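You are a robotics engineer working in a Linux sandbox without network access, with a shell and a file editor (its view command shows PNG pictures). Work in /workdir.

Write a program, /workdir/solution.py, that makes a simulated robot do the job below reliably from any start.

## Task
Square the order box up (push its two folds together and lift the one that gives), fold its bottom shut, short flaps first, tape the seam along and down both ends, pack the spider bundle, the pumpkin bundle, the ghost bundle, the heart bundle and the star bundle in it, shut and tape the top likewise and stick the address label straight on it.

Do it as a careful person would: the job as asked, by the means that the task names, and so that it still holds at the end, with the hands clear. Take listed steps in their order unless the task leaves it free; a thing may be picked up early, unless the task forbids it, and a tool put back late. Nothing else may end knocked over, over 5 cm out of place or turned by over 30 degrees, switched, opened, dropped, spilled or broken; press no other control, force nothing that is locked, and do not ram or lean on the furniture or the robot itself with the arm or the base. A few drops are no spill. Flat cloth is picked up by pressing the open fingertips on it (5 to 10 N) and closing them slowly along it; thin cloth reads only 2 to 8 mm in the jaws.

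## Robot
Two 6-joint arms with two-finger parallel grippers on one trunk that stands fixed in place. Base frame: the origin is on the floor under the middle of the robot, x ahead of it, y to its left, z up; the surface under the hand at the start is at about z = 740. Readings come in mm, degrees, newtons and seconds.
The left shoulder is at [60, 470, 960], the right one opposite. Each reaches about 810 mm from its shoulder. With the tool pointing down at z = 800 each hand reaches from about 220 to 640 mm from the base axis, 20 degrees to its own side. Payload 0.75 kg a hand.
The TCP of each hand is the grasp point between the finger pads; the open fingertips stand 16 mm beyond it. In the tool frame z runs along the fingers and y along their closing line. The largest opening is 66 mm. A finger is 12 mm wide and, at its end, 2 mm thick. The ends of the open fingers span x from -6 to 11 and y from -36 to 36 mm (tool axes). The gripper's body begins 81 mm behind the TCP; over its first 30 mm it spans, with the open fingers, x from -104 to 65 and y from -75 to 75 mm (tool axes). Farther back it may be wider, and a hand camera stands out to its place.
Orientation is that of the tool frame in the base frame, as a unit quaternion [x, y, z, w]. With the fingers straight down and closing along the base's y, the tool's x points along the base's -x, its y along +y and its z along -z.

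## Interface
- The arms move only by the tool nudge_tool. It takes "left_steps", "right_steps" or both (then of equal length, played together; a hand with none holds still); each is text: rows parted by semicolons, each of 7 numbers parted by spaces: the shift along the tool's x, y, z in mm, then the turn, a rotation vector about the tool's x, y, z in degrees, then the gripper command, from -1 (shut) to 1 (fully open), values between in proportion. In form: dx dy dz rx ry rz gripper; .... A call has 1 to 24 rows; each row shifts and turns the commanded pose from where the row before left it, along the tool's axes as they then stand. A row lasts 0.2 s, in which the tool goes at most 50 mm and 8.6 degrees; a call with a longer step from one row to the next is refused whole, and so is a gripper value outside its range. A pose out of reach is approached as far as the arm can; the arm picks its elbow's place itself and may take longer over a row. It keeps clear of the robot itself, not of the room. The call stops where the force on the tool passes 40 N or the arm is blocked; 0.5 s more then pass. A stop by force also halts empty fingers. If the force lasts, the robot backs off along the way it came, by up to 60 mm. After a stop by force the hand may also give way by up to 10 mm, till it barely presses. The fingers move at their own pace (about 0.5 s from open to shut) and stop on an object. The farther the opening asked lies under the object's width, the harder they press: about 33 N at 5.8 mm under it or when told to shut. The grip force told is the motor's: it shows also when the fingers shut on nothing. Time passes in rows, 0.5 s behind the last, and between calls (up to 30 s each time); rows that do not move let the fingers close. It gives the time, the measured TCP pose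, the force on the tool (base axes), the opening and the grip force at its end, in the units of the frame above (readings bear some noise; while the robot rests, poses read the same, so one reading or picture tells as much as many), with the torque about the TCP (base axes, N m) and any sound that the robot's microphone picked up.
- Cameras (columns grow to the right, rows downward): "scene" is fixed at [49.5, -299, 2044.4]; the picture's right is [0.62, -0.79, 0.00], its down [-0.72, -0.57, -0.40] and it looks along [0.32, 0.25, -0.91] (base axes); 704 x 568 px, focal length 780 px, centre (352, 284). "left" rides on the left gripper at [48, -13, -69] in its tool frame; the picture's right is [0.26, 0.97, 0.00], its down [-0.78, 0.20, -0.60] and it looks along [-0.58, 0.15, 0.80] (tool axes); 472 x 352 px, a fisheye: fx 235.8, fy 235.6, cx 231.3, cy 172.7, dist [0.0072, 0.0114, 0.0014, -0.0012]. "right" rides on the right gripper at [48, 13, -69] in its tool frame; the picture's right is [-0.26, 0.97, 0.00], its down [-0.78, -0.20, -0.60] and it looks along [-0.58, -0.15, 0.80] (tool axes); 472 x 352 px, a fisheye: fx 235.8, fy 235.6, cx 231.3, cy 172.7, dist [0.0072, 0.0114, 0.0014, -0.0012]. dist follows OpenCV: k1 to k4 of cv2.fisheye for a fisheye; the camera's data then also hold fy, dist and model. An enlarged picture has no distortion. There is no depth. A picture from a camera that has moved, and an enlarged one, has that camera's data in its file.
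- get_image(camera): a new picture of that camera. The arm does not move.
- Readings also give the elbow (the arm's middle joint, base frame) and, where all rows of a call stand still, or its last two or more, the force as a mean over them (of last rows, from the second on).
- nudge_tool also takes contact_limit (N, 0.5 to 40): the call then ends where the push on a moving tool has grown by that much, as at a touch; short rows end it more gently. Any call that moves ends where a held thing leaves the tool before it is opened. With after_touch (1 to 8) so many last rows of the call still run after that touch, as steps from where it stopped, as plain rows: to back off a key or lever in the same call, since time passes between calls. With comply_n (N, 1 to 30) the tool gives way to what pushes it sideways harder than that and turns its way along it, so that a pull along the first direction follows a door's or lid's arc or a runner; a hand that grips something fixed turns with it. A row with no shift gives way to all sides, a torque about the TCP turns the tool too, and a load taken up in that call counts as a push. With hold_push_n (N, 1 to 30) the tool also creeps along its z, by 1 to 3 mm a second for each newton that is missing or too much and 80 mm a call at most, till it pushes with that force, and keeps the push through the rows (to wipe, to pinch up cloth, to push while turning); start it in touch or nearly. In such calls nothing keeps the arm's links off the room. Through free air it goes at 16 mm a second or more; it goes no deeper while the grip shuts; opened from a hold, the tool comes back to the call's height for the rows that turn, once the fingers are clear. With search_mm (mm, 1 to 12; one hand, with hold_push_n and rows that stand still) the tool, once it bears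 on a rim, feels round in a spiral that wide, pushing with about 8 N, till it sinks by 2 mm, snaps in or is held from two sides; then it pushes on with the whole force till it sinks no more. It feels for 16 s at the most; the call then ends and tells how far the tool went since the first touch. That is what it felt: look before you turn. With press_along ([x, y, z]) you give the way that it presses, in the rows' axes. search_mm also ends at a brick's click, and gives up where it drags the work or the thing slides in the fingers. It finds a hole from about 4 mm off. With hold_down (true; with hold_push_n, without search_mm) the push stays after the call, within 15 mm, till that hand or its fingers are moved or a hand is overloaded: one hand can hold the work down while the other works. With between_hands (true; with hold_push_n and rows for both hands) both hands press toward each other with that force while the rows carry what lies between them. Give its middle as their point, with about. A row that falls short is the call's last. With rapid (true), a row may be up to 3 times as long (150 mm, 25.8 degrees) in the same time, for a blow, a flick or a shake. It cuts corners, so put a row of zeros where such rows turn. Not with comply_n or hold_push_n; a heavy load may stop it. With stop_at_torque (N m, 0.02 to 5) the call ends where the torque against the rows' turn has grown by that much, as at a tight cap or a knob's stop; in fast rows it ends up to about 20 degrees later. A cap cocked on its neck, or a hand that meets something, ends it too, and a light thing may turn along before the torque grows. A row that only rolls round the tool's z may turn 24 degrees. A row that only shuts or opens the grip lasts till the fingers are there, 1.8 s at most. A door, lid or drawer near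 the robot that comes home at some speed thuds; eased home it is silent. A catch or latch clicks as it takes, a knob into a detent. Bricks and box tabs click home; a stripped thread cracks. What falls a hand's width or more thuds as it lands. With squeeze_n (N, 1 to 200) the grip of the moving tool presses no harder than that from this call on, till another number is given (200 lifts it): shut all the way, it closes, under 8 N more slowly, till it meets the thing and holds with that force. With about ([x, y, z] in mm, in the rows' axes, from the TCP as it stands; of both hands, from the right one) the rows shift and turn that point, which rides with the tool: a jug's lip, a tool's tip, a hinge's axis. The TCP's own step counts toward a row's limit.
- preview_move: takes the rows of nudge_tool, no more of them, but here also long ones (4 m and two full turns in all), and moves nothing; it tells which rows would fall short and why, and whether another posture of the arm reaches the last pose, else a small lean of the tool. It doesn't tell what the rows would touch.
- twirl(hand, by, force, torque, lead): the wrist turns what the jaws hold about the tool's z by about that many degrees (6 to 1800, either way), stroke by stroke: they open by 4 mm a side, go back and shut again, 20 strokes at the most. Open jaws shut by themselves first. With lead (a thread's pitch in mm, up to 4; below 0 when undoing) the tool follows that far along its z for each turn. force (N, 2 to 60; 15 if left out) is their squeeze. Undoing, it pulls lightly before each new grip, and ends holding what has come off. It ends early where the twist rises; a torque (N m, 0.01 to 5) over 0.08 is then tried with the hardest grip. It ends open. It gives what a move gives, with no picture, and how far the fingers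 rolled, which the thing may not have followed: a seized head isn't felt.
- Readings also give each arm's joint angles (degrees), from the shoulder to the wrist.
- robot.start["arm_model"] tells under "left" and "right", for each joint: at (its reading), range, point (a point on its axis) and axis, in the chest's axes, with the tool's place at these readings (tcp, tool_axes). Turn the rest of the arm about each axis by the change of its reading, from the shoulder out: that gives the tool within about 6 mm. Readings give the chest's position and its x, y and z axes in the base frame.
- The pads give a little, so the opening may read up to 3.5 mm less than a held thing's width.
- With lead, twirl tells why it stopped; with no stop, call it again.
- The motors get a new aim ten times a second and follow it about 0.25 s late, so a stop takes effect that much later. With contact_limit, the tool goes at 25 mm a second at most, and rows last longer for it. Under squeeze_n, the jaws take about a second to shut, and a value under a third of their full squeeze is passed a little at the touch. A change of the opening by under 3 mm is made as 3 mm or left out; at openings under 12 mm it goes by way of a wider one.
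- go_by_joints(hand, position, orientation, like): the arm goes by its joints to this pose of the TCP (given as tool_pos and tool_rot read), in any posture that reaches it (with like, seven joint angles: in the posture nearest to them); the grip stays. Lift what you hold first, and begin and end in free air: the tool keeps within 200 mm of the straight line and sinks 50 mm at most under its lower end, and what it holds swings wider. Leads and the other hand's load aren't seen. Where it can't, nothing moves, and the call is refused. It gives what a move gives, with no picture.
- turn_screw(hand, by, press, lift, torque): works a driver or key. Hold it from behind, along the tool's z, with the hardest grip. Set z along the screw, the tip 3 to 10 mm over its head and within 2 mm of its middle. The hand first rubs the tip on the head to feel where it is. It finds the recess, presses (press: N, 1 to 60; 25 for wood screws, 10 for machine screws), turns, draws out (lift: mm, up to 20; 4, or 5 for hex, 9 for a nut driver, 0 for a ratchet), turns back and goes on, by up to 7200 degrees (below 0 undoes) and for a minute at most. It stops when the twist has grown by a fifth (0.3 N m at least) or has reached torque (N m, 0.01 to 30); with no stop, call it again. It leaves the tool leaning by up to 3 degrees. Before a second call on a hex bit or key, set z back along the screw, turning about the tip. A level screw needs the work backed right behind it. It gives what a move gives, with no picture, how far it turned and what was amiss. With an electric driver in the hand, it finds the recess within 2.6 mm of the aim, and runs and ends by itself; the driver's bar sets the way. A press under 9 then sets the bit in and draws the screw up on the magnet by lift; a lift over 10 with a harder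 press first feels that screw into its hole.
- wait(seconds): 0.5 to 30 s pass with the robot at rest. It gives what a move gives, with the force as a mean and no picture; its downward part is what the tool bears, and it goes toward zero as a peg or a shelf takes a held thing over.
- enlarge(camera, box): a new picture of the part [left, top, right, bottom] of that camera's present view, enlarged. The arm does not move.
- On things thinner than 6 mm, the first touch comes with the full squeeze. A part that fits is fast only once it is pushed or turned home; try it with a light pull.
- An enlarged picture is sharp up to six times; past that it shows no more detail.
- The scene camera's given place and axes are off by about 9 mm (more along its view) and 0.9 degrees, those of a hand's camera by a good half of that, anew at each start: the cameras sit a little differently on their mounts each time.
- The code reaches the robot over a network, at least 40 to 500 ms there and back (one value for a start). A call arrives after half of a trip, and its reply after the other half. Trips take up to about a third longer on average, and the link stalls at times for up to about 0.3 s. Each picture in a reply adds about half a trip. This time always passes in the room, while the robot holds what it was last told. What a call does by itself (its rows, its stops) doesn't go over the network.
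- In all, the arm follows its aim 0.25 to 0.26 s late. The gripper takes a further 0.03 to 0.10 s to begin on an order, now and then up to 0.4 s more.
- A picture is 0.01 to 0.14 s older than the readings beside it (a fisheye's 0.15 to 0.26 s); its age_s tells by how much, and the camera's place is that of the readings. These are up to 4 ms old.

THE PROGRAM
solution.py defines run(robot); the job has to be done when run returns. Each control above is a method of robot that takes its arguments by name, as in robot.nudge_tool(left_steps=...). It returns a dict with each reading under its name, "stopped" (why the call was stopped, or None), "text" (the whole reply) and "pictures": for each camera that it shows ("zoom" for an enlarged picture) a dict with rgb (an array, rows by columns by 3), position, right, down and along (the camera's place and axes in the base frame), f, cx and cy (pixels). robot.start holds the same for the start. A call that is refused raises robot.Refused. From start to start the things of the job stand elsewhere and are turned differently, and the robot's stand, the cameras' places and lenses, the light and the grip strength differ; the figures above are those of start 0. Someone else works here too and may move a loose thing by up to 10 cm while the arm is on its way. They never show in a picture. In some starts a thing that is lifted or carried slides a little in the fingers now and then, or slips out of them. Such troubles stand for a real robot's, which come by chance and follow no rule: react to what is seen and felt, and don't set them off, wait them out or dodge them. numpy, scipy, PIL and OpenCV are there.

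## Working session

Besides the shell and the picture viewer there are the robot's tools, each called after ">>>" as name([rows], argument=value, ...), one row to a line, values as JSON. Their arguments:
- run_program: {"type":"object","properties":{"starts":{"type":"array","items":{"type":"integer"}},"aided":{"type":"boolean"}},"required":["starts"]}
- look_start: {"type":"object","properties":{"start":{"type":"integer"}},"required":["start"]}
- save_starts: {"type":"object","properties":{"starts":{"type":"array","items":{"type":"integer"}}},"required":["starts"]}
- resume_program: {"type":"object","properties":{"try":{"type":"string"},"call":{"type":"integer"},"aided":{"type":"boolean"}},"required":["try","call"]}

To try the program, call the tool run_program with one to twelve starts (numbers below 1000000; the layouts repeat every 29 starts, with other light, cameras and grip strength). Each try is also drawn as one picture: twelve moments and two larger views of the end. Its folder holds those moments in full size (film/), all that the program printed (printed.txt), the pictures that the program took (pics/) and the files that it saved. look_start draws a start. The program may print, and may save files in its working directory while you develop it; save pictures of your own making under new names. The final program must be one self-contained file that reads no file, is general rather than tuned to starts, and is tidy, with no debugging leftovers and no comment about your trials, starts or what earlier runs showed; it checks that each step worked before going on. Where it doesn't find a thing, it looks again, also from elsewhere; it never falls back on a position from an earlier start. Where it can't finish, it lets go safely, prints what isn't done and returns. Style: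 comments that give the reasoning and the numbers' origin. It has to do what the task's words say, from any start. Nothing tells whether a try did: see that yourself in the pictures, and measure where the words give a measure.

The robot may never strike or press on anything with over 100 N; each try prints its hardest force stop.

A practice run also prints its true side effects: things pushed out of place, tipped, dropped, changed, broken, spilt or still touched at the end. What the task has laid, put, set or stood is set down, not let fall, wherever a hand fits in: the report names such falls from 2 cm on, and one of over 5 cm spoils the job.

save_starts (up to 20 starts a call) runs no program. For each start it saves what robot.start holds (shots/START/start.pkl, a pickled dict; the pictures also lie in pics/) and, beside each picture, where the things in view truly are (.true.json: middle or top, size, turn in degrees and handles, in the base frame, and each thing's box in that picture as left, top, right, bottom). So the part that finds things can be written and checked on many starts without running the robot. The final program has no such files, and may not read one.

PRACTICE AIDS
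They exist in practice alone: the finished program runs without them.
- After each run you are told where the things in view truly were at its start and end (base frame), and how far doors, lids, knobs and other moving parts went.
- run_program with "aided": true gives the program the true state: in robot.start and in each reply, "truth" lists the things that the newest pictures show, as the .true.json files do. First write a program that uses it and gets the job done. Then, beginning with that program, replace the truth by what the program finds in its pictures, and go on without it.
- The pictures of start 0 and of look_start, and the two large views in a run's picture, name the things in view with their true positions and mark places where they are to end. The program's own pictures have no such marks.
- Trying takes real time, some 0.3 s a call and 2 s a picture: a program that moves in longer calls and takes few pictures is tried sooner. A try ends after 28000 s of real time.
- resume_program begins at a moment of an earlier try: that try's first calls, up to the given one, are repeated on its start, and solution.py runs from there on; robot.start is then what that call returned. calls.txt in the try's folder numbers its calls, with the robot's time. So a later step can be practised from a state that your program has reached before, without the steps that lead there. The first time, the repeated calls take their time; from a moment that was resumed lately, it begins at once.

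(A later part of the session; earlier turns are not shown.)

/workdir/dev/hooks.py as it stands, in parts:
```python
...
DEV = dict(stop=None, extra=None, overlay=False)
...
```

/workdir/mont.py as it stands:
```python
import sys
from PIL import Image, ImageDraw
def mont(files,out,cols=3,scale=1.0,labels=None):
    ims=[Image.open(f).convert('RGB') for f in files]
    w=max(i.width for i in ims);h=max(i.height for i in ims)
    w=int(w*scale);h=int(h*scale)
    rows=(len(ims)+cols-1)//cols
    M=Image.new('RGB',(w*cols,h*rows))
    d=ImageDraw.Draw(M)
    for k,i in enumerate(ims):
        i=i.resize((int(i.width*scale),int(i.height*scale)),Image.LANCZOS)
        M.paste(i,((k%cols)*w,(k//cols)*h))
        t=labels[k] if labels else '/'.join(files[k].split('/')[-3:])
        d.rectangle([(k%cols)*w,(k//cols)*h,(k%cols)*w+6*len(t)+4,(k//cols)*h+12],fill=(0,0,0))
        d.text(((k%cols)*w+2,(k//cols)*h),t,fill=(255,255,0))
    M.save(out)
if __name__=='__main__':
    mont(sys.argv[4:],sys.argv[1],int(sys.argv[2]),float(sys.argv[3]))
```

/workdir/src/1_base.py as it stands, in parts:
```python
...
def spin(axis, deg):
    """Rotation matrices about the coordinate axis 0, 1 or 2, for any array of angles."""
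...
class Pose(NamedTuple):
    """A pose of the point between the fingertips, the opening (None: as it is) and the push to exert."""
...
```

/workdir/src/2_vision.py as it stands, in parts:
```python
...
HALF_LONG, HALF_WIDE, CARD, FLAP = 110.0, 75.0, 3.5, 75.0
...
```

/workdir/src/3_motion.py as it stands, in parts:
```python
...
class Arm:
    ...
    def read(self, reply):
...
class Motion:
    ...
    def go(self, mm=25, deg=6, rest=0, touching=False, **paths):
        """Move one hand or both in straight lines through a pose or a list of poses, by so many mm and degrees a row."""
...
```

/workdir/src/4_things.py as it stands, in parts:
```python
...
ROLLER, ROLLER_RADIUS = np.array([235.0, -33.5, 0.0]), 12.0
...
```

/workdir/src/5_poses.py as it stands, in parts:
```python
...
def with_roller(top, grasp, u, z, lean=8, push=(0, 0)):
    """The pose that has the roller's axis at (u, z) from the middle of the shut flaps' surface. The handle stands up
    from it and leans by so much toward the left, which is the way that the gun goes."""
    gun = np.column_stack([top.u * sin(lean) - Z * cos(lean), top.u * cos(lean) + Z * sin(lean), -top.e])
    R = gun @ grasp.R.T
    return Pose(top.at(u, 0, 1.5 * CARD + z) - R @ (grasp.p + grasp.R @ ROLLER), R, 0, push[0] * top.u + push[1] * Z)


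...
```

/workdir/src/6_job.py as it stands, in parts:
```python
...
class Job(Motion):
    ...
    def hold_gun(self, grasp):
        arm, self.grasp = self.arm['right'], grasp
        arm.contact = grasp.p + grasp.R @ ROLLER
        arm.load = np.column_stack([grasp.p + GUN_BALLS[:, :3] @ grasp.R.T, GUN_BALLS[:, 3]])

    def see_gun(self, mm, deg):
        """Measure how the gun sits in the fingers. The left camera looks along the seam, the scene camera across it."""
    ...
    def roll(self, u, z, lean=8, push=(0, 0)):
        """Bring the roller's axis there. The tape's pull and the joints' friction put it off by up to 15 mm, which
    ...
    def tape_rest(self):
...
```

```bash
cd /workdir && sed -n 270,510p src/6_job.py; cat dev/hooks.py; cat dev/s.py; cat build.sh lg; cat dev/off.py
```

```text
        self.box.lying, self.place = False, self.stand
        self.see('scene', 'right', moved=(40, 15), shear=8, flaps=5)

    # ------------------------------------------------------------ shutting

    def lock_square(self):
        """A short flap that leans in by 16 degrees keeps the tube square, but only a square tube lets it in.
        So both are gripped, which squares it, and the right one is bent in while the left hand makes way."""
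        self.to(**{hand: pose.but(gap=50) for hand, pose in astride_short_flaps(self.top, 12, 115).items()})
        self.see('left', 'right', 'scene', moved=(4, 1), shear=3)
        top = self.top
        self.go(**astride_short_flaps(top, 8, 88))
        self.go(mm=12, **astride_short_flaps(top, 4, 50))
        self.grip(left=0, right=0)
        peek()
        self.go(deg=4, touching=True, **both([astride_short_flaps(top, angle, 50) for angle in (10, 20, 30, 42)]))
        peek()
        self.grip(left=OPEN, right=OPEN)
        self.go(**astride_short_flaps(top, 25, 115))
        self.box.shear, self.box.flaps = 89, np.array([0, 17, 0, -17.0])
        self.see('left', 'right', 'scene', moved=(20, 8), shear=3, flaps=(3, 8, 3, 8))

    def fold_short_flaps(self, most=130):
        """Card springs back by some 55 degrees, so the flaps are pushed on into the box. Both go at once: one
        alone would slide the box."""
        begin = dict(zip(HANDS, self.box.flaps[[3, 1]]))
        self.to(**{hand: on_short_flap(self.top, hand, begin[hand], 18).moved(45 * Z) for hand in HANDS})
        self.see('left', 'right', moved=(4, 1))
        top = self.top
        self.go(**{hand: on_short_flap(top, hand, begin[hand], 12) for hand in HANDS})
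        path = [{hand: on_short_flap(top, hand, begin[hand] + (40 - begin[hand]) * t) for hand in HANDS} for t in (0, 0.25, 0.5, 0.75)]
        path += [{hand: on_short_flap(top, hand, angle) for hand in HANDS} for angle in range(40, most + 1, 10)]
        self.go(mm=6, touching=True, **both(path[:7]))
        peek()
        self.go(mm=6, touching=True, **both(path[7:]))
        peek()
        self.call('wait', seconds=20)
        self.go(mm=8, touching=True, **both([{hand: on_short_flap(top, hand, angle, 1) for hand in HANDS} for angle in range(most - 10, 59, -10)]))
        self.go(**{hand: on_short_flap(top, hand, 50, 25).moved(40 * Z) for hand in HANDS})
        self.box.flaps = np.array([0, 76, 0, 76.0])
        self.see('left', 'right', 'scene', moved=(20, 8), flaps=(3, 6, 3, 6))

    def fold_long_flaps(self):
        """The long flaps jam on short ones that stand up at all. So the right hand holds these down until the far
        flap lies over them, and then fetches the near one."""
        self.to(left=on_long_flap(self.top, 'left', 0, 50), right=between_short_flaps(self.top, 85, 33))
        self.see('left', 'right', 'scene', moved=(4, 1))
        top = self.top
        self.go(right=between_short_flaps(top, 60, 33))
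        self.settle('right')
        self.go(mm=10, right=between_short_flaps(top, 1, 33))
        self.grip(right=60)
        self.go(mm=5, touching=True, right=between_short_flaps(top, -15, 60))
        peek()
        self.go(left=on_long_flap(top, 'left', 0, 10))
        self.go(mm=5, touching=True, left=[on_long_flap(top, 'left', angle, force=force)
                                           for angle, force in ((3, 10), (10, 10), (20, 10), (30, 10), (42, 6))])
        peek()
        self.grip(right=33)
        self.go(mm=15, right=between_short_flaps(top, 100, 33).moved(-13 * top.e))
        self.box.flaps = np.array([0, 88, 42, 88.0])
        self.to(right=on_long_flap(top, 'right', 0, 35))
        self.go(right=on_long_flap(top, 'right', 0, 10))
        self.go(mm=5, touching=True, right=[on_long_flap(top, 'right', angle, force=10) for angle in (3, 10, 20, 30)])
        peek()
        self.go(mm=6, touching=True, **both([{hand: on_long_flap(top, hand, angle, force=5) for hand in HANDS} for angle in (50, 65, 80, 90)]))
        peek()
        self.call('wait', seconds=15)
        self.go(mm=10, touching=True, **{hand: on_long_flap(top, hand, 80, 70) for hand in HANDS})
        self.box.flaps = np.array([45, 88, 45, 88.0])
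        self.see('left', 'right', 'scene', moved=(20, 8), flaps=(10, 2, 10, 2))

    # ------------------------------------------------------------ taping

    def take_gun(self):
        arm = self.arm['right']
        self.to(right=at_handle(self.gun, 190).moved(-20 * heading(self.gun[2])).but(gap=54))
        self.go(right=arm.aim.but(R=arm.aim.R @ spin(1, 25)))
        view = self.view('right')
        self.gun = refine([view], HANDLE.plus(HUB), red_like, self.gun)
        shot(view, at_place(HANDLE.plus(HUB), self.gun)); log('gun', self.gun, true_thing('red tape gun'))
        self.go(right=[at_handle(self.gun, up) for up in (110, 55)])
        self.settle('right')
        self.go(mm=12, right=at_handle(self.gun))
        self.settle('right', mm=2)
        self.grip(right=0)
        self.go(mm=8, rest=3, touching=True, right=at_handle(self.gun, 110))
        self.go(mm=20, right=at_handle(self.gun, 320))
        self.hold_gun(HANGING)

    def hold_gun(self, grasp):
        arm, self.grasp = self.arm['right'], grasp
        arm.contact = grasp.p + grasp.R @ ROLLER
        arm.load = np.column_stack([grasp.p + GUN_BALLS[:, :3] @ grasp.R.T, GUN_BALLS[:, 3]])

    def see_gun(self, mm, deg):
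        """Measure how the gun sits in the fingers. The left camera looks along the seam, the scene camera across it."""
        arm, grasp = self.arm['right'], self.grasp
        tool, load, arm.load = arm.pose, arm.load, None
        views = [self.view('left', masked=()), self.view('scene', tool.p + tool.R @ arm.contact)]
        arm.load = load

        def changed(x):
            R = turn(x[3:]) @ grasp.R
            return Pose(grasp.p + x[:3] + (grasp.R - R) @ ROLLER / 4, R)

        def solids_at(x):
            return TAPE.placed(*changed(x)[:2]).placed(tool.p, tool.R)

        fit = fit_outline(views, solids_at, lambda x: [view.eye for view in views], tape_like, np.zeros(6),
                          np.diag([mm, mm / 2, mm, deg, deg, deg]) ** 2)
        [shot(view, solids_at(fit.x)) for view in views]; log('gunfit', fit.good, fit.points, '%.2f' % fit.share, fit.x)
        if fit.share > 0.3:
            self.hold_gun(changed(fit.x))
        log('roller', self.roller(), true_roller(self))
        return fit.good

    def roller(self):
        """Where the roller's axis is by the readings: (u, e, z) from the middle of the shut flaps' surface."""
        arm, top = self.arm['right'], self.top
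        return (arm.pose.p + arm.pose.R @ arm.contact - top.at(0, 0, 1.5 * CARD)) @ np.column_stack([top.u, top.e, Z])

    def hold_flaps(self):
        self.to(left=across_seam(self.top, 110))
        self.settle('left')
        self.see('left', 'scene', moved=(4, 1), flaps=(5, 1, 5, 1))
        top = self.top
        self.go(mm=8, touching=True, left=[across_seam(top, 60), across_seam(top, 0, 5), across_seam(top, 0, 17)])
        self.box.flaps = np.full(4, 90.0)
        self.see('left', 'scene', moved=(10, 4), flaps=1)

    def roll(self, u, z, lean=8, push=(0, 0)):
        """Bring the roller's axis there. The tape's pull and the joints' friction put it off by up to 15 mm, which
        the readings show; so the aim is corrected, except in the direction in which the roller presses."""
        self.sounds = []
        for _ in range(2):
            top = self.top._replace(c=self.top.at(*self.drift))
            self.go(mm=6, deg=3, touching=True, right=with_roller(top, self.grasp, u, z, lean, push))
            miss = (self.roller() - [u, 2, z]) * [not push[0], 1, not push[1]]
            self.drift = np.clip(self.drift - 0.7 * miss, -20, 20)
            if norm(miss) < 5:
                break
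        log('roll', (u, z, lean, push), self.roller(), self.drift, true_roller(self), self.sounds)

    def tape_start(self):
        self.hold_gun(HANGING)
        self.drift = ZERO
        self.to(right=with_roller(self.top, self.grasp, 110, 70))
        self.go(right=with_roller(self.top, self.grasp, 100, 35))
        self.see_gun(9, 4)
        self.go(right=with_roller(self.top, self.grasp, 100, 28))
        self.see_gun(4, 2)
        self.go(right=[with_roller(self.top, self.grasp, u, z) for u, z in ((150, 30), (145, -50))])

    def tape_first(self):
        wall = HALF_LONG + CARD + ROLLER_RADIUS
        self.roll(wall + 10, -58)
        for z in (-58, -30, -4):
            self.roll(wall, z, push=(-5, 0))
        self.roll(wall, 28)
        self.roll(88, 28)
        self.see_gun(4, 3)
        self.roll(88, 12, push=(0, -5))
        self.roll(52, 12, push=(0, -5))

    def tape_rest(self):
        top = self.top
        self.go(mm=10, touching=True, left=[across_seam(top, 0), across_seam(top, 45)])
        self.go(left=beside_seam(top, 40))
        self.go(mm=8, touching=True, left=[beside_seam(top, 0), beside_seam(top, 0, 17)])
        self.look('left', 'scene', moved=(6, 2), flaps=1)
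        for u, lean in ((10, 8), (-30, 15), (-70, 25), (-102, 35)):
            self.roll(u, 12, lean, (0, -5))

    def tape_end(self):
        wall = HALF_LONG + CARD + ROLLER_RADIUS
        self.roll(-112, 20, 50)
        self.roll(-wall - 8, 16, 62)
        self.roll(-wall - 6, -8, 66)
        for z in (-8, -30, -52):
            self.roll(-wall, z, 66, (5, 0))
        self.view('scene', self.top.c)

    def tape_cut(self):
        wall = HALF_LONG + CARD + ROLLER_RADIUS
        top = self.top
        for lean in (52, 42, 34):
            self.roll(-wall, -52, lean, (3, 0))
        self.roll(-wall - 30, -50, 30)
        self.roll(-wall - 100, -10, 20)
        self.roll(-wall - 70, 70)
        self.go(mm=10, left=[beside_seam(top, 0), beside_seam(top, 60)])

    def put_gun_back(self):
        arm = self.arm['right']
        self.to(right=laying_gun(self.gun, HANG).moved(130 * Z).but(gap=0))
        self.go(mm=10, right=laying_gun(self.gun, HANG).moved(40 * Z))
        self.go(mm=6, touching=True, right=[laying_gun(self.gun, hang) for hang in np.linspace(HANG, 0, 7)])
        peek(); log('gun', self.gun, true_thing('red tape gun'))
        self.grip(right=54)
        arm.load, arm.contact = None, ZERO
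        self.go(right=at_handle(self.gun, 130))
        peek(); log('gun', self.gun, true_thing('red tape gun'))
        self.look_from('left', self.top.at(-HALF_LONG, 0, -20), 170, steep=5)

    def turn_over(self):
        """Pinch the box between both hands, and roll it over in the air, where its flaps swing clear of all."""
        def middle(place, z):
            return Site.of(place, z)

        z = self.box.middle(self.place)[2]
        self.to(**{hand: pose.moved(70 * Z) for hand, pose in at_end_walls(middle(self.place, z), 0, 40).items()})
        self.see('left', 'right', 'scene', moved=(6, 2), flaps=1)
        old, high, new = self.place.copy(), np.array([390, -130, -98.0]), np.array([380, -200, -85.0])
        self.go(**at_end_walls(middle(old, z), 0, 15))
        self.settle(*HANDS)
        self.go(mm=4, touching=True, rest=2, **both([at_end_walls(middle(old, z), 0, 0, force) for force in (0, 13)]))
        peek()
        path = [(old + (high - old) * t, z + (925 - z) * min(1, 3 * t), 0) for t in np.linspace(0, 1, 10)[1:]]
        self.go(mm=10, deg=3, touching=True, **both([at_end_walls(middle(place, up), rolled, 0, 13) for place, up, rolled in path]))
        peek()
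        path = [(high, 925, rolled) for rolled in range(10, 181, 10)]
        self.go(mm=10, deg=4, touching=True, **both([at_end_walls(middle(place, up), rolled, 0, 13) for place, up, rolled in path[:9]]))
        peek()
        self.go(mm=10, deg=4, touching=True, **both([at_end_walls(middle(place, up), rolled, 0, 13) for place, up, rolled in path[9:]]))
        peek()
        self.box.far_flaps, self.box.flaps = 90, np.zeros(4)
        z = self.box.middle(new)[2]
        path = [(high + (new - high) * t, 925 + (z + 60 - 925) * t, 180) for t in (0.33, 0.67, 1)] + [(new, z - 3, 180)]
        self.go(mm=8, deg=3, touching=True, **both([at_end_walls(middle(place, up), rolled, 0, 13) for place, up, rolled in path]))
        peek()
        self.go(mm=6, touching=True, **at_end_walls(middle(new, z), 180, 20))
        self.go(**{hand: pose.moved(150 * Z) for hand, pose in at_end_walls(middle(new, z), 180, 35).items()})
        self.place = new
        self.see('left', 'right', 'scene', moved=(20, 8), flaps=4)

    def steps(self):
        return [('find the things', self.survey), ('choose', self.choose_stand), ('room', self.make_room), ('square', self.square_up), ('stand', self.stand_up),
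                ('lock', self.lock_square), ('short', self.fold_short_flaps), ('long', self.fold_long_flaps),
                ('gun', self.take_gun), ('hold', self.hold_flaps), ('t0', self.tape_start), ('t1', self.tape_first), ('t2', self.tape_rest), ('t3', self.tape_end),
                ('cut', self.tape_cut), ('back', self.put_gun_back), ('turn', self.turn_over)]


# ================================================================ development hooks
import pickle, glob, os, time, io, traceback
np.set_printoptions(precision=1, suppress=True, linewidth=220)
DEV = dict(stop=None, extra=None, overlay=False)
_G = globals()
class _P(pickle.Pickler):
    def persistent_id(s, o): return o.__name__ if isinstance(o, type) and _G.get(o.__name__) is o and o.__module__ == Pose.__module__ else None
class _U(pickle.Unpickler):
    def persistent_load(s, n): return _G[n]
def dump(o, f):
    with open(f, 'wb') as h: _P(h).dump(o)
def undump(f): return _U(open(f, 'rb')).load()
def log(*a):
    with open('log.txt', 'a') as f: print(Spy.n, *a, file=f)
def say(*a):
    log(*a); print(Spy.n, *a)
class Spy:
    n = 0; truth = {}; last = None
    def __init__(s, robot):
        s.robot, s.start, s.Refused = robot, robot.start, robot.Refused
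        s.take(robot.start)
    def take(s, r):
        if r.get('truth'): Spy.truth = {t['name']: t for t in r['truth']}
        Spy.last = r
    def __getattr__(s, name):
        def call(**kw):
            r = getattr(s.robot, name)(**kw); Spy.n += 1; s.take(r)
            for line in r['text'].split('\n'):
                if re.search(r'heard|short|stopped:|blocked|reach', line) and not line.startswith('stops so'): log('  !!', line[:200])
            if r['stopped']: log('  STOP', r['stopped'][:150])
            return r
        return call
def true_box():
    T = Spy.truth; A, B = [], []
    ang = ' '.join('%s=%.0f' % (''.join(w[0] for w in n.split()[2:3 if 'wall' in n else 4]), t['now']) for n, t in sorted(T.items()) if n.startswith('order box') and 'now' in t)
    if 'order box' not in T: return ang
    t = T['order box']
    return 'front %s yaw %s tilt %s %s' % (np.array(t['centre']), t['yaw'], t['tilt'], ang)
def overlay(view, solids, name):
    im = np.clip(view.rgb, 0, 255).astype(np.uint8); im[view.free < 1, 2] //= 2
    line = outline_of(solids, view, view.eye, 5)
    for p in line.pixel: cv2.circle(im, tuple(p.round().astype(int)), 1, (0, 255, 0), -1)
    cv2.imwrite(name, im[..., ::-1])
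_fit_box = fit_box
def fit_box(rig, box, views, *a, **kw):
    f = _fit_box(rig, box, views, *a, **kw); place = rig.x[42:]
    log('  fit', '+'.join(v.camera[0] for v in views), 'ok ' if f.good else 'BAD', f.points, '%.2f s%.0f' % (f.share, f.surprise), place, 'shear %.0f' % box.shear, box.flaps.round(),
        '| wall', box.panels(place).middle[0], '| true', true_box())
    for v in views: overlay(v, box.panels(place), 'fit_%03d_%s.jpg' % (Spy.n, v.camera[0]))
    return f
_play = Motion.play
def play(self, paths, touching):
    try: _play(self, paths, touching)
    finally:
        fr = [f.name for f in traceback.extract_stack() if f.name not in ('go', 'play', 'run', '<module>')][-2:]
        log('/'.join(fr), ' | '.join('%s %s err %s F %s w %.0f q %s' % (h[0], a.pose.p.round().astype(int), a.pose.p - a.aim.p, a.force.round().astype(int), a.width, a.q.round().astype(int)) for h, a in self.arm.items() if h in paths))
Motion.play = play
def save(job, k):
    r = job.call('wait', seconds=0.5) if 'left_tool_pos' not in Spy.last else Spy.last
    dump(({n: v for n, v in vars(job).items() if n != 'robot'}, k, Spy.n, r['right_tool_pos']), 'state_%d_%.1f.pkl' % (Spy.n, r['time']))
def run(robot):
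    spy, k = Spy(robot), 0
    if robot.start.get('time', 1) > 0.01:
        fs = [f for f in glob.glob('/workdir/runs/*/state_[0-9]*_*.[0-9].pkl') if abs(float(f.split('_')[-1][:-4]) - robot.start['time']) < 6]
        f = min(sorted(fs, reverse=True), key=lambda f: norm(np.array(undump(f)[3]) - robot.start['right_tool_pos']) + abs(float(f.split('_')[-1][:-4]) - robot.start['time']))
        state, k, Spy.n, p = undump(f)
        print('mismatch', np.array(p) - robot.start['right_tool_pos'], robot.start['time'])
        job = Job.__new__(Job); vars(job).update(state, robot=spy); say('resumed', f)
    else:
        job = Job(spy)
    _G['JOB'] = job; marks = []
    if DEV.get('first'): DEV['first'](job)
    for k, (name, step) in list(enumerate(job.steps()))[k:]:
        log('=====', k, name); t = time.time()
        try: step()
        except Exception as e:
            say('FAILED', name, repr(e), [(f.name, f.lineno) for f in traceback.extract_tb(e.__traceback__)][-4:]); break
        save(job, k + 1); marks.append('%d@%d' % (k + 1, Spy.n))
        if k == DEV['stop']: break
    else: marks.append('DONE')
    if DEV['extra']: DEV['extra'](job)
    print(' '.join(marks))
def peek(tag=''):
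    """truth only: a scene picture whose truth is logged"""
    if 'truth' in Spy.last:
        JOB.call('get_image', camera='scene'); log('  peek', tag, true_box())
def shot(view, solids):
    overlay(view, solids, 'fit_%03d_%s.jpg' % (Spy.n, view.camera[0]))
def true_thing(name):
    t = Spy.truth.get(name)
    return t and (t['centre'], t.get('handles'), t['yaw'], t['tilt'])
def true_roller(job):
    if 'truth' not in Spy.last: return ''
    JOB.call('get_image', camera='scene'); t = Spy.truth.get('red tape gun'); b = Spy.truth.get('order box')
    if not t or not b: return 'unseen'
    c, h = np.array(t['centre'], float), np.array(t['handles'][0], float)
    d = unit(c - h); gy = -job.arm['right'].pose.R[:, 1]; gz = unit(np.cross(d, gy)); gx = turn(-10.3 * gz) @ d
    r = c + 141.5 * gx - 50.5 * np.cross(gz, gx)
    top = job.top; u = heading(b['yaw']); u = u * np.sign(u @ top.u); e = np.cross(Z, u); m = np.array(b['centre']); m = m + 76.75 * e * np.sign((top.c - m) @ e) + 48 * Z
    return 'true %s boxoff %s' % ((r - m) @ np.column_stack([u, e, Z]), (m - top.c - 5.25 * Z) @ np.column_stack([u, e, Z]))
DEV['stop']=10
def extra(job):
    wall = HALF_LONG + CARD + ROLLER_RADIUS
    L=-25
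    for F in (3,5,7,9,12):
        job.roll(wall + 10, -60, L)
        job.roll(wall, -60, L, push=(-F, 0))
        job.roll(wall, -22, L, push=(-F, 0)); heard=job.sounds
        job.roll(wall + 14, -22, L)
        job.view('scene', job.top.at(100,0,-30))
        if heard or job.sounds: break
DEV['extra']=extra
#!/bin/sh
# ./build.sh [extra dev files]: src + dev hooks -> solution.py ;  ./build.sh final: src alone
cd /workdir
if [ "$1" = final ]; then cat src/*.py > solution.py; else cat src/*.py dev/hooks.py "$@" > solution.py; fi
python3 -m py_compile solution.py
#!/bin/sh
# lg RUN [tail lines] [grep -v pattern]: compact log
f=$(ls -d /workdir/runs/$1_* | head -1)/log.txt
sed -e 's/_run_code\///; s/| wall \[[^]]*\] //; s/ \(bt\|ft\|lt\|rt\|bb\|fb\|lb\|rb\)=-\?[01]\b//g; s/\[ */[/g; s/  */ /g' $f | grep -v "${3:-^$}" | tail -n ${2:-60} | cut -c1-${4:-210}
"""offline helpers: load the src modules into this namespace"""
import glob, pickle, sys, time
for f in sorted(glob.glob('/workdir/src/*.py')): exec(compile(open(f).read(), f, 'exec'))
np.set_printoptions(precision=1, suppress=True, linewidth=200)
import json
_G=globals()
class _U(pickle.Unpickler):
    def persistent_load(s,n): return _G[n]
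def state(f):
    job=Job.__new__(Job); vars(job).update(_U(open(glob.glob(f)[0],'rb')).load()[0]); return job
def show(plan,gamma=0.7): return (255*np.clip(np.nan_to_num(plan.rgb)/255,0,1)**gamma).astype(np.uint8)
def write(ims,cols,name='v/a.png'):
    h=max(i.shape[0] for i in ims); w=max(i.shape[1] for i in ims); ims=[np.pad(i,((0,h-i.shape[0]),(0,w-i.shape[1]),(0,0))) for i in ims]
    while len(ims)%cols: ims.append(ims[0]*0)
    cv2.imwrite('/workdir/'+name,np.vstack([np.hstack(ims[i:i+cols]) for i in range(0,len(ims),cols)])[...,::-1])
def shot(st):
    S=pickle.load(open(f'/workdir/shots/{st}/start.pkl','rb')); T={}
    for c in ('scene','left','right'): T.update({t['name']:t for t in json.load(open(f'/workdir/shots/{st}/pics/000_{c}.true.json'))['things']})
    class R:
        start=S
        def get_image(s,camera): return dict(S,text='',pictures={camera:S['pictures'][camera]})
    return Job(R()),T
```

```bash
cd /workdir && ls runs/058*/pics | tail -20 && python3 mont.py v/a.png 3 0.7 runs/058*/pics/247_zoom.png runs/058*/pics/258_zoom.png runs/058*/pics/269_zoom.png; ./lg 058 60 | grep -E 'roll \(|fit|FAIL|STOP|=====|roller' | sed 's/ boxoff \[[^]]*\]//'
```

```text
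249_scene.json
249_scene.png
252_scene.json
252_scene.png
254_scene.json
254_scene.png
257_scene.json
257_scene.png
258_zoom.json
258_zoom.png
260_scene.json
260_scene.png
263_scene.json
263_scene.png
265_scene.json
265_scene.png
268_scene.json
268_scene.png
269_zoom.json
269_zoom.png
184 ===== 10 t0
189 gunfit False 176 0.48 [-7.2 -7.3 -6.9 -0.8 1.3 -1.3]
190 roller [106.8 -5.5 40.7] true [103.3 -5.8 36.8]
193 gunfit False 178 0.54 [0.9 -0.3 1.2 -0.5 0.1 0.4]
194 roller [98.1 -1.6 25.8] true [94.5 -1.5 24.1]
198 roll (135.5, -60, -25, (0, 0)) [136.1 0.9 -63.9] [-6.1 2.4 5.5] true [133.4 -0.1 -63.4] []
201 roll (125.5, -60, -25, (-3, 0)) [120.5 0.3 -59.4] [-6.1 6.7 8.1] true [126.2 -2.4 -64.9] []
203 roll (125.5, -22, -25, (-3, 0)) [119.9 2.1 -24.2] [-6.1 6.6 9.6] true [124.1 0.1 -29.4] []
206 roll (139.5, -22, -25, (0, 0)) [139. 3.2 -23.4] [-6.7 3.1 7. ] true [144.1 2.4 -30. ] []
209 roll (135.5, -60, -25, (0, 0)) [136.2 3.5 -57.8] [-7.1 2. 5.5] true [141.8 2. -63.6] []
212 roll (125.5, -60, -25, (-5, 0)) [110.3 0.3 -57. ] [-7.1 7.4 5.1] true [123.2 -0.9 -68.1] []
214 roll (125.5, -22, -25, (-5, 0)) [110.3 0.8 -24.6] [-7.1 8.2 6.9] true [124.2 -0.6 -37.1] []
217 roll (139.5, -22, -25, (0, 0)) [140.7 3.4 -23.6] [-6.5 3.3 5.4] true [153.4 1.1 -35.2] []
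220 roll (135.5, -60, -25, (0, 0)) [135.9 3. -58.9] [-6.7 2.6 4.6] true [148.6 1. -69.9] []
223 roll (125.5, -60, -25, (-7, 0)) [108.2 -0.5 -56.8] [-6.7 8.7 2.6] true [123.4 -2.9 -69.9] []
225 roll (125.5, -22, -25, (-7, 0)) [107.7 0.4 -26.4] [-6.7 9.8 5.7] true [124.1 -2.6 -40.7] ['rip']
228 roll (139.5, -22, -25, (0, 0)) [141.1 5.2 -24.6] [-5.9 2.4 5.6] true [153.5 2.8 -35.2] []
```

View /workdir/v/a.png

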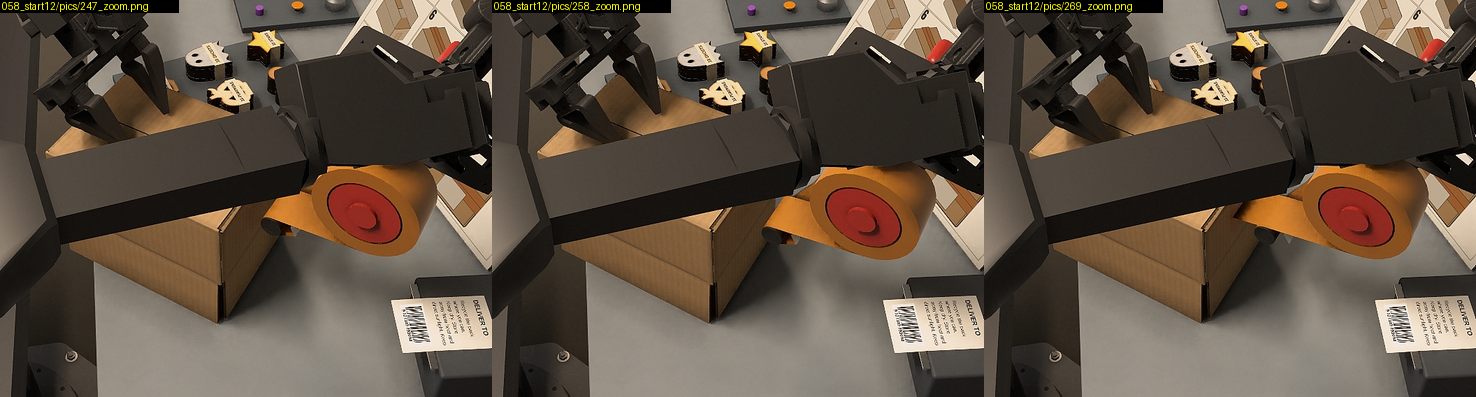

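```bash
cd /workdir && python3 - <<'E'
import re
s=open('src/6_job.py').read()
a=s.index("        self.go(right=[with_roller(self.top, self.grasp, u, z) for u, z in ((150, 30), (145, -50))])")
b=s.index("    def tape_rest(self):")
s=s[:a]+'''        self.go(right=[with_roller(self.top, self.grasp, *point) for point in ((150, 30), (145, -40, -25))])

    def twist_gun(self, deg):
        """The handle has some play in the fingers, which a sideways push on the roller takes up."""
        R = self.grasp.R @ spin(2, deg)
        self.hold_gun(Pose(self.grasp.p + (self.grasp.R - R) @ (32 * X), R))

    def tape_first(self):
        wall = HALF_LONG + CARD + ROLLER_RADIUS
        self.roll(wall + 10, -42, -25)
        self.twist_gun(5)
        for z in (-54, -30, -4):
            self.roll(wall, z, -25, (-5.5, 0))
        self.roll(wall + 2, 28, -10)
        self.roll(88, 28)
        self.see_gun(4, 3)
        self.roll(88, 12, push=(0, -5))
        self.roll(52, 12, push=(0, -5))

'''+s[b:]
s=s.replace('''        for z in (-8, -30, -52):
            self.roll(-wall, z, 66, (5, 0))
''','''        for z in (-8, -30, -52):
            self.roll(-wall, z, 66, (9, 0))
''')
open('src/6_job.py','w').write(s)
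E
cat > dev/s.py <<'E'
DEV['stop']=13
E
./build.sh dev/s.py
```

```text
(no output)
```

>>> resume_program(try="055_start12", call=184, aided=true)

```text
start 12: the program ran to its end; ended at 419 s after 65 calls; force stops 0; side effects: order carton back bottom is still touched; tape gun is still touched; tape gun does not stay where it was left; picture: runs/059_start12/film.png
truly, at the start (base frame, mm): order box middle [480.0, -113.0, 742.0], turned -96.0 degrees; spider bundle middle [350.0, 157.0, 769.0], turned 104.0 degrees; order box inside top [440.0, -109.0, 818.0], turned -96.0 degrees; pumpkin bundle middle [450.0, 133.0, 769.0], turned 104.0 degrees; ghost bundle middle [428.0, 224.0, 769.0], turned 104.0 degrees; heart bundle middle [543.0, 155.0, 769.0], turned 104.0 degrees; star bundle middle [520.0, 246.0, 769.0], turned 104.0 degrees; address label middle [610.0, -295.0, 815.0], turned -96.0 degrees; order picking board middle [442.0, 179.0, 747.0], turned 104.0 degrees; order box left bottom flap middle [404.0, -70.0, 748.0], turned to 0.0 degrees (shut 90.0, open 0.0); order box front bottom flap middle [396.0, -105.0, 742.0], turned to 0.0 degrees (shut 90.0, open 0.0); order box left wall middle [483.0, -78.0, 748.0], turned to 2.0 degrees (shut 90.0, open 0.0); order box back bottom flap middle [381.0, -254.0, 751.0], turned to 0.0 degrees (shut 90.0, open 0.0); order box right bottom flap middle [382.0, -289.0, 744.0], turned to -0.0 degrees (shut 90.0, open 0.0); order box back wall middle [465.0, -262.0, 751.0], turned to 178.0 degrees (shut 90.0, open 0.0); order box left top flap middle [563.0, -86.0, 748.0], turned to 0.0 degrees (shut 90.0, open 0.0)
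truly, at the end (base frame, mm): order box middle [300.0, -144.0, 861.0], turned -39.0 degrees; spider bundle middle [350.0, 157.0, 769.0], turned 104.0 degrees; order box inside top [348.0, -84.0, 901.0], turned -39.0 degrees; pumpkin bundle middle [450.0, 133.0, 769.0], turned 104.0 degrees; ghost bundle middle [428.0, 224.0, 769.0], turned 104.0 degrees; heart bundle middle [543.0, 155.0, 769.0], turned 104.0 degrees; star bundle middle [520.0, 246.0, 769.0], turned 104.0 degrees; address label middle [610.0, -295.0, 815.0], turned -96.0 degrees; order box back bottom flap middle [369.0, -51.0, 907.0], turned to 90.3 degrees (shut 90.0, open 0.0); order box back wall middle [393.0, -22.0, 861.0], turned to 88.5 degrees (shut 90.0, open 0.0); red tape gun middle [180.0, 65.0, 947.0], turned -44.0 degrees; order box left bottom flap middle [290.0, -35.0, 903.0], turned to 90.0 degrees (shut 90.0, open 0.0); order box front bottom flap middle [324.0, -114.0, 907.0], turned to 90.1 degrees (shut 90.0, open 0.0); order box right bottom flap middle [403.0, -130.0, 903.0], turned to 90.0 degrees (shut 90.0, open 0.0); order box left wall middle [260.0, -12.0, 861.0], turned to 91.5 degrees (shut 90.0, open 0.0); order box back top flap middle [393.0, -22.0, 778.0], turned to 0.4 degrees (shut 90.0, open 0.0)
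truly, parts that move: order box left bottom flap turns from 90 (shut) to 0 (open) degrees: 0 at the start, 0 to 90 on the way, 90 at the end; order box front bottom flap turns from 90 (shut) to 0 (open) degrees: 0 at the start, 0 to 90.3 on the way, 90.1 at the end; order box left wall turns from 90 (shut) to 0 (open) degrees: 2 at the start, 2 to 91.5 on the way, 91.5 at the end; order box back bottom flap turns from 90 (shut) to 0 (open) degrees: 0 at the start, 0 to 90.3 on the way, 90.3 at the end; order box right bottom flap turns from 90 (shut) to 0 (open) degrees: -0 at the start, -0 to 90 on the way, 90 at the end; order box back wall turns from 90 (shut) to 0 (open) degrees: 178 at the start, 88.5 to 178 on the way, 88.5 at the end; order box left top flap turns from 90 (shut) to 0 (open) degrees: 0 at the start, 0 to 0 on the way, 0 at the end; order box right wall turns from 90 (shut) to 0 (open) degrees: 91.5 at the start, 91.5 to 91.5 on the way, 91.5 at the end
mismatch [ 0.  -0.1  0.1] 345.5
184 resumed /workdir/runs/055_start12/state_184_345.5.pkl
11@195 12@218 13@232 14@249
```

```bash
cd /workdir; ./lg 059 200 | grep -E 'roll \(|fit|FAIL|STOP|=====|roller' | sed 's/ boxoff \[[^]]*\]//'; ls runs/059*/pics | grep zoom.png
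```

```text
184 ===== 10 t0
189 gunfit False 170 0.48 [-1.2 -5.5 -4.4 -1.1 0.3 -0.5]
190 roller [102.7 -4.7 35.2] true [101.4 -7.5 38.1]
193 gunfit False 177 0.53 [-2.8 -0.9 -0.6 0.1 0.7 -0.4]
194 roller [100.4 -0.8 30.2] true [98.1 -3.6 30.5]
195 ===== 11 t1
197 roll (135.5, -42, -25, (0, 0)) [137.6 -0.4 -44.7] [-1.4 1.7 1.9] true [136.1 -1.6 -43.5] []
200 roll (125.5, -54, -25, (-5.5, 0)) [119.7 -0.9 -54.8] [-1.4 8.2 1.4] true [124.7 -4.4 -58.5] []
202 roll (125.5, -30, -25, (-5.5, 0)) [119.2 2.2 -33.7] [-1.4 8.1 4. ] true [123.8 -0.9 -37.3] ['rip']
204 roll (125.5, -4, -25, (-5.5, 0)) [119.2 2. -7. ] [-1.4 8. 6.1] true [125.2 -1.5 -11.9] ['rip']
207 roll (127.5, 28, -10, (0, 0)) [126.1 3.7 27.5] [2. 2.1 5.6] true [124. 1.7 27.5] ['rip']
209 roll (88, 28, 8, (0, 0)) [83.4 1.1 27.5] [5.2 2.7 6. ] true [78.8 -1. 26.9] []
211 gunfit False 167 0.51 [3. 0.3 2.3 -2.7 1. -0.3]
212 roller [77.9 -3. 24.1] true [78.8 -1. 26.9]
215 roll (88, 12, 8, (0, -5)) [85.9 -1.6 8.3] [9.2 10.8 6. ] true [82.3 -0.1 12. ] ['rip']
217 roll (52, 12, 8, (0, -5)) [54.6 0. 8.8] [7.4 12.2 6. ] true [50.8 1. 11.7] ['rip']
218 ===== 12 t2
223 fit l+s ok 157 0.93 s4 [349.1 -81.4 -39.2] shear 92 [90. 90. 90. 90.] | true front [299. -145. 861.] yaw -39.0 tilt 90 bb=90 b=88 fb=90 lb=90 l=92 rb=90 r=92
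225 roll (10, 12, 8, (0, -5)) [10. 1.3 10.3] [7.4 12.7 6. ] true [1.4 7.3 13. ] ['rip']
227 roll (-30, 12, 15, (0, -5)) [-30.3 5.2 9.7] [7.6 10.5 6. ] true [-38.7 12. 11.8] ['snap, rip']
229 roll (-70, 12, 25, (0, -5)) [-69.1 4.3 10.4] [7. 8.8 6. ] true [-77.5 10.6 11. ] ['rip, rip']
231 roll (-102, 12, 35, (0, -5)) [-100.2 4.8 11.2] [5.7 6.9 6. ] true [-108.8 10.1 11.1] ['rip']
232 ===== 13 t3
235 roll (-112, 20, 50, (0, 0)) [-113.1 1.3 17. ] [8.7 7.5 12.4] true [-128.6 5.7 10.1] []
237 roll (-133.5, 16, 62, (0, 0)) [-131.4 4.8 13.3] [7.2 5.6 14.3] true [-146.9 7. 2.4] []
240 roll (-131.5, -8, 66, (0, 0)) [-131.1 3. -6.6] [5. 5.4 16.2] true [-145.1 9.3 -18.2] []
243 roll (-125.5, -8, 66, (9, 0)) [-103.6 -1. 4.5] [5. 13.3 7.2] true [-127.9 -0.9 -21.5] ['rip']
245 roll (-125.5, -30, 66, (9, 0)) [-104.3 -0.1 -28. ] [5. 14.7 5.9] true [-128.9 -0.8 -53.8] []
247 roll (-125.5, -52, 66, (9, 0)) [-104.3 0.8 -50.1] [5. 15.6 4.6] true [-129.2 1.2 -76.5] []
229_zoom.png
233_zoom.png
251_zoom.png
263_zoom.png
288_zoom.png
```

```bash
cd /workdir && ./lg 059 200 | grep -E 'roll \(|roller' | grep -o '^[0-9]*\|boxoff.*' | paste - - | head -30; ls runs/059*/film; python3 mont.py v/a.png 2 1.0 runs/059*/pics/288_zoom.png runs/059*/fit_223_l.jpg runs/059*/fit_223_s.jpg runs/059*/fit_211_l.jpg
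```

```text
190	boxoff [-1.2 -0.5 0.3]
194	boxoff [-1.2 -0.5 0.3]
197	boxoff [-1.2 -0.5 0.3] []
200	boxoff [-1.2 -0.5 0.3] []
202	boxoff [-1.8 0.2 0.3] ['rip']
204	boxoff [-1.8 0.2 0.3] ['rip']
207	boxoff [-1.8 0.2 0.3] ['rip']
209	boxoff [-1.8 0.2 0.3] []
212	boxoff [-1.8 0.2 0.3]
215	boxoff [-1.8 0.2 0.3] ['rip']
217	boxoff [-1.8 0.2 0.3] ['rip']
225	boxoff [1.1 -4.2 0.3] ['rip']
227	boxoff [1.1 -4.2 0.3] ['snap, rip']
229	boxoff [0.5 -3.4 0.3] ['rip, rip']
231	boxoff [0.5 -3.4 0.3] ['rip']
235	boxoff [0.5 -3.4 0.3] []
237	boxoff [0.5 -3.4 0.3] []
240	boxoff [0.5 -3.4 0.3] []
243	boxoff [0.5 -3.4 0.3] ['rip']
245	boxoff [0.5 -3.4 0.3] []
247	boxoff [1.3 -2.8 0.3] []
00_344s.png
01_358s.png
02_363s.png
03_367s.png
04_375s.png
05_378s.png
06_393s.png
07_399s.png
08_407s.png
09_412s.png
10_416s.png
11_419s.png
```

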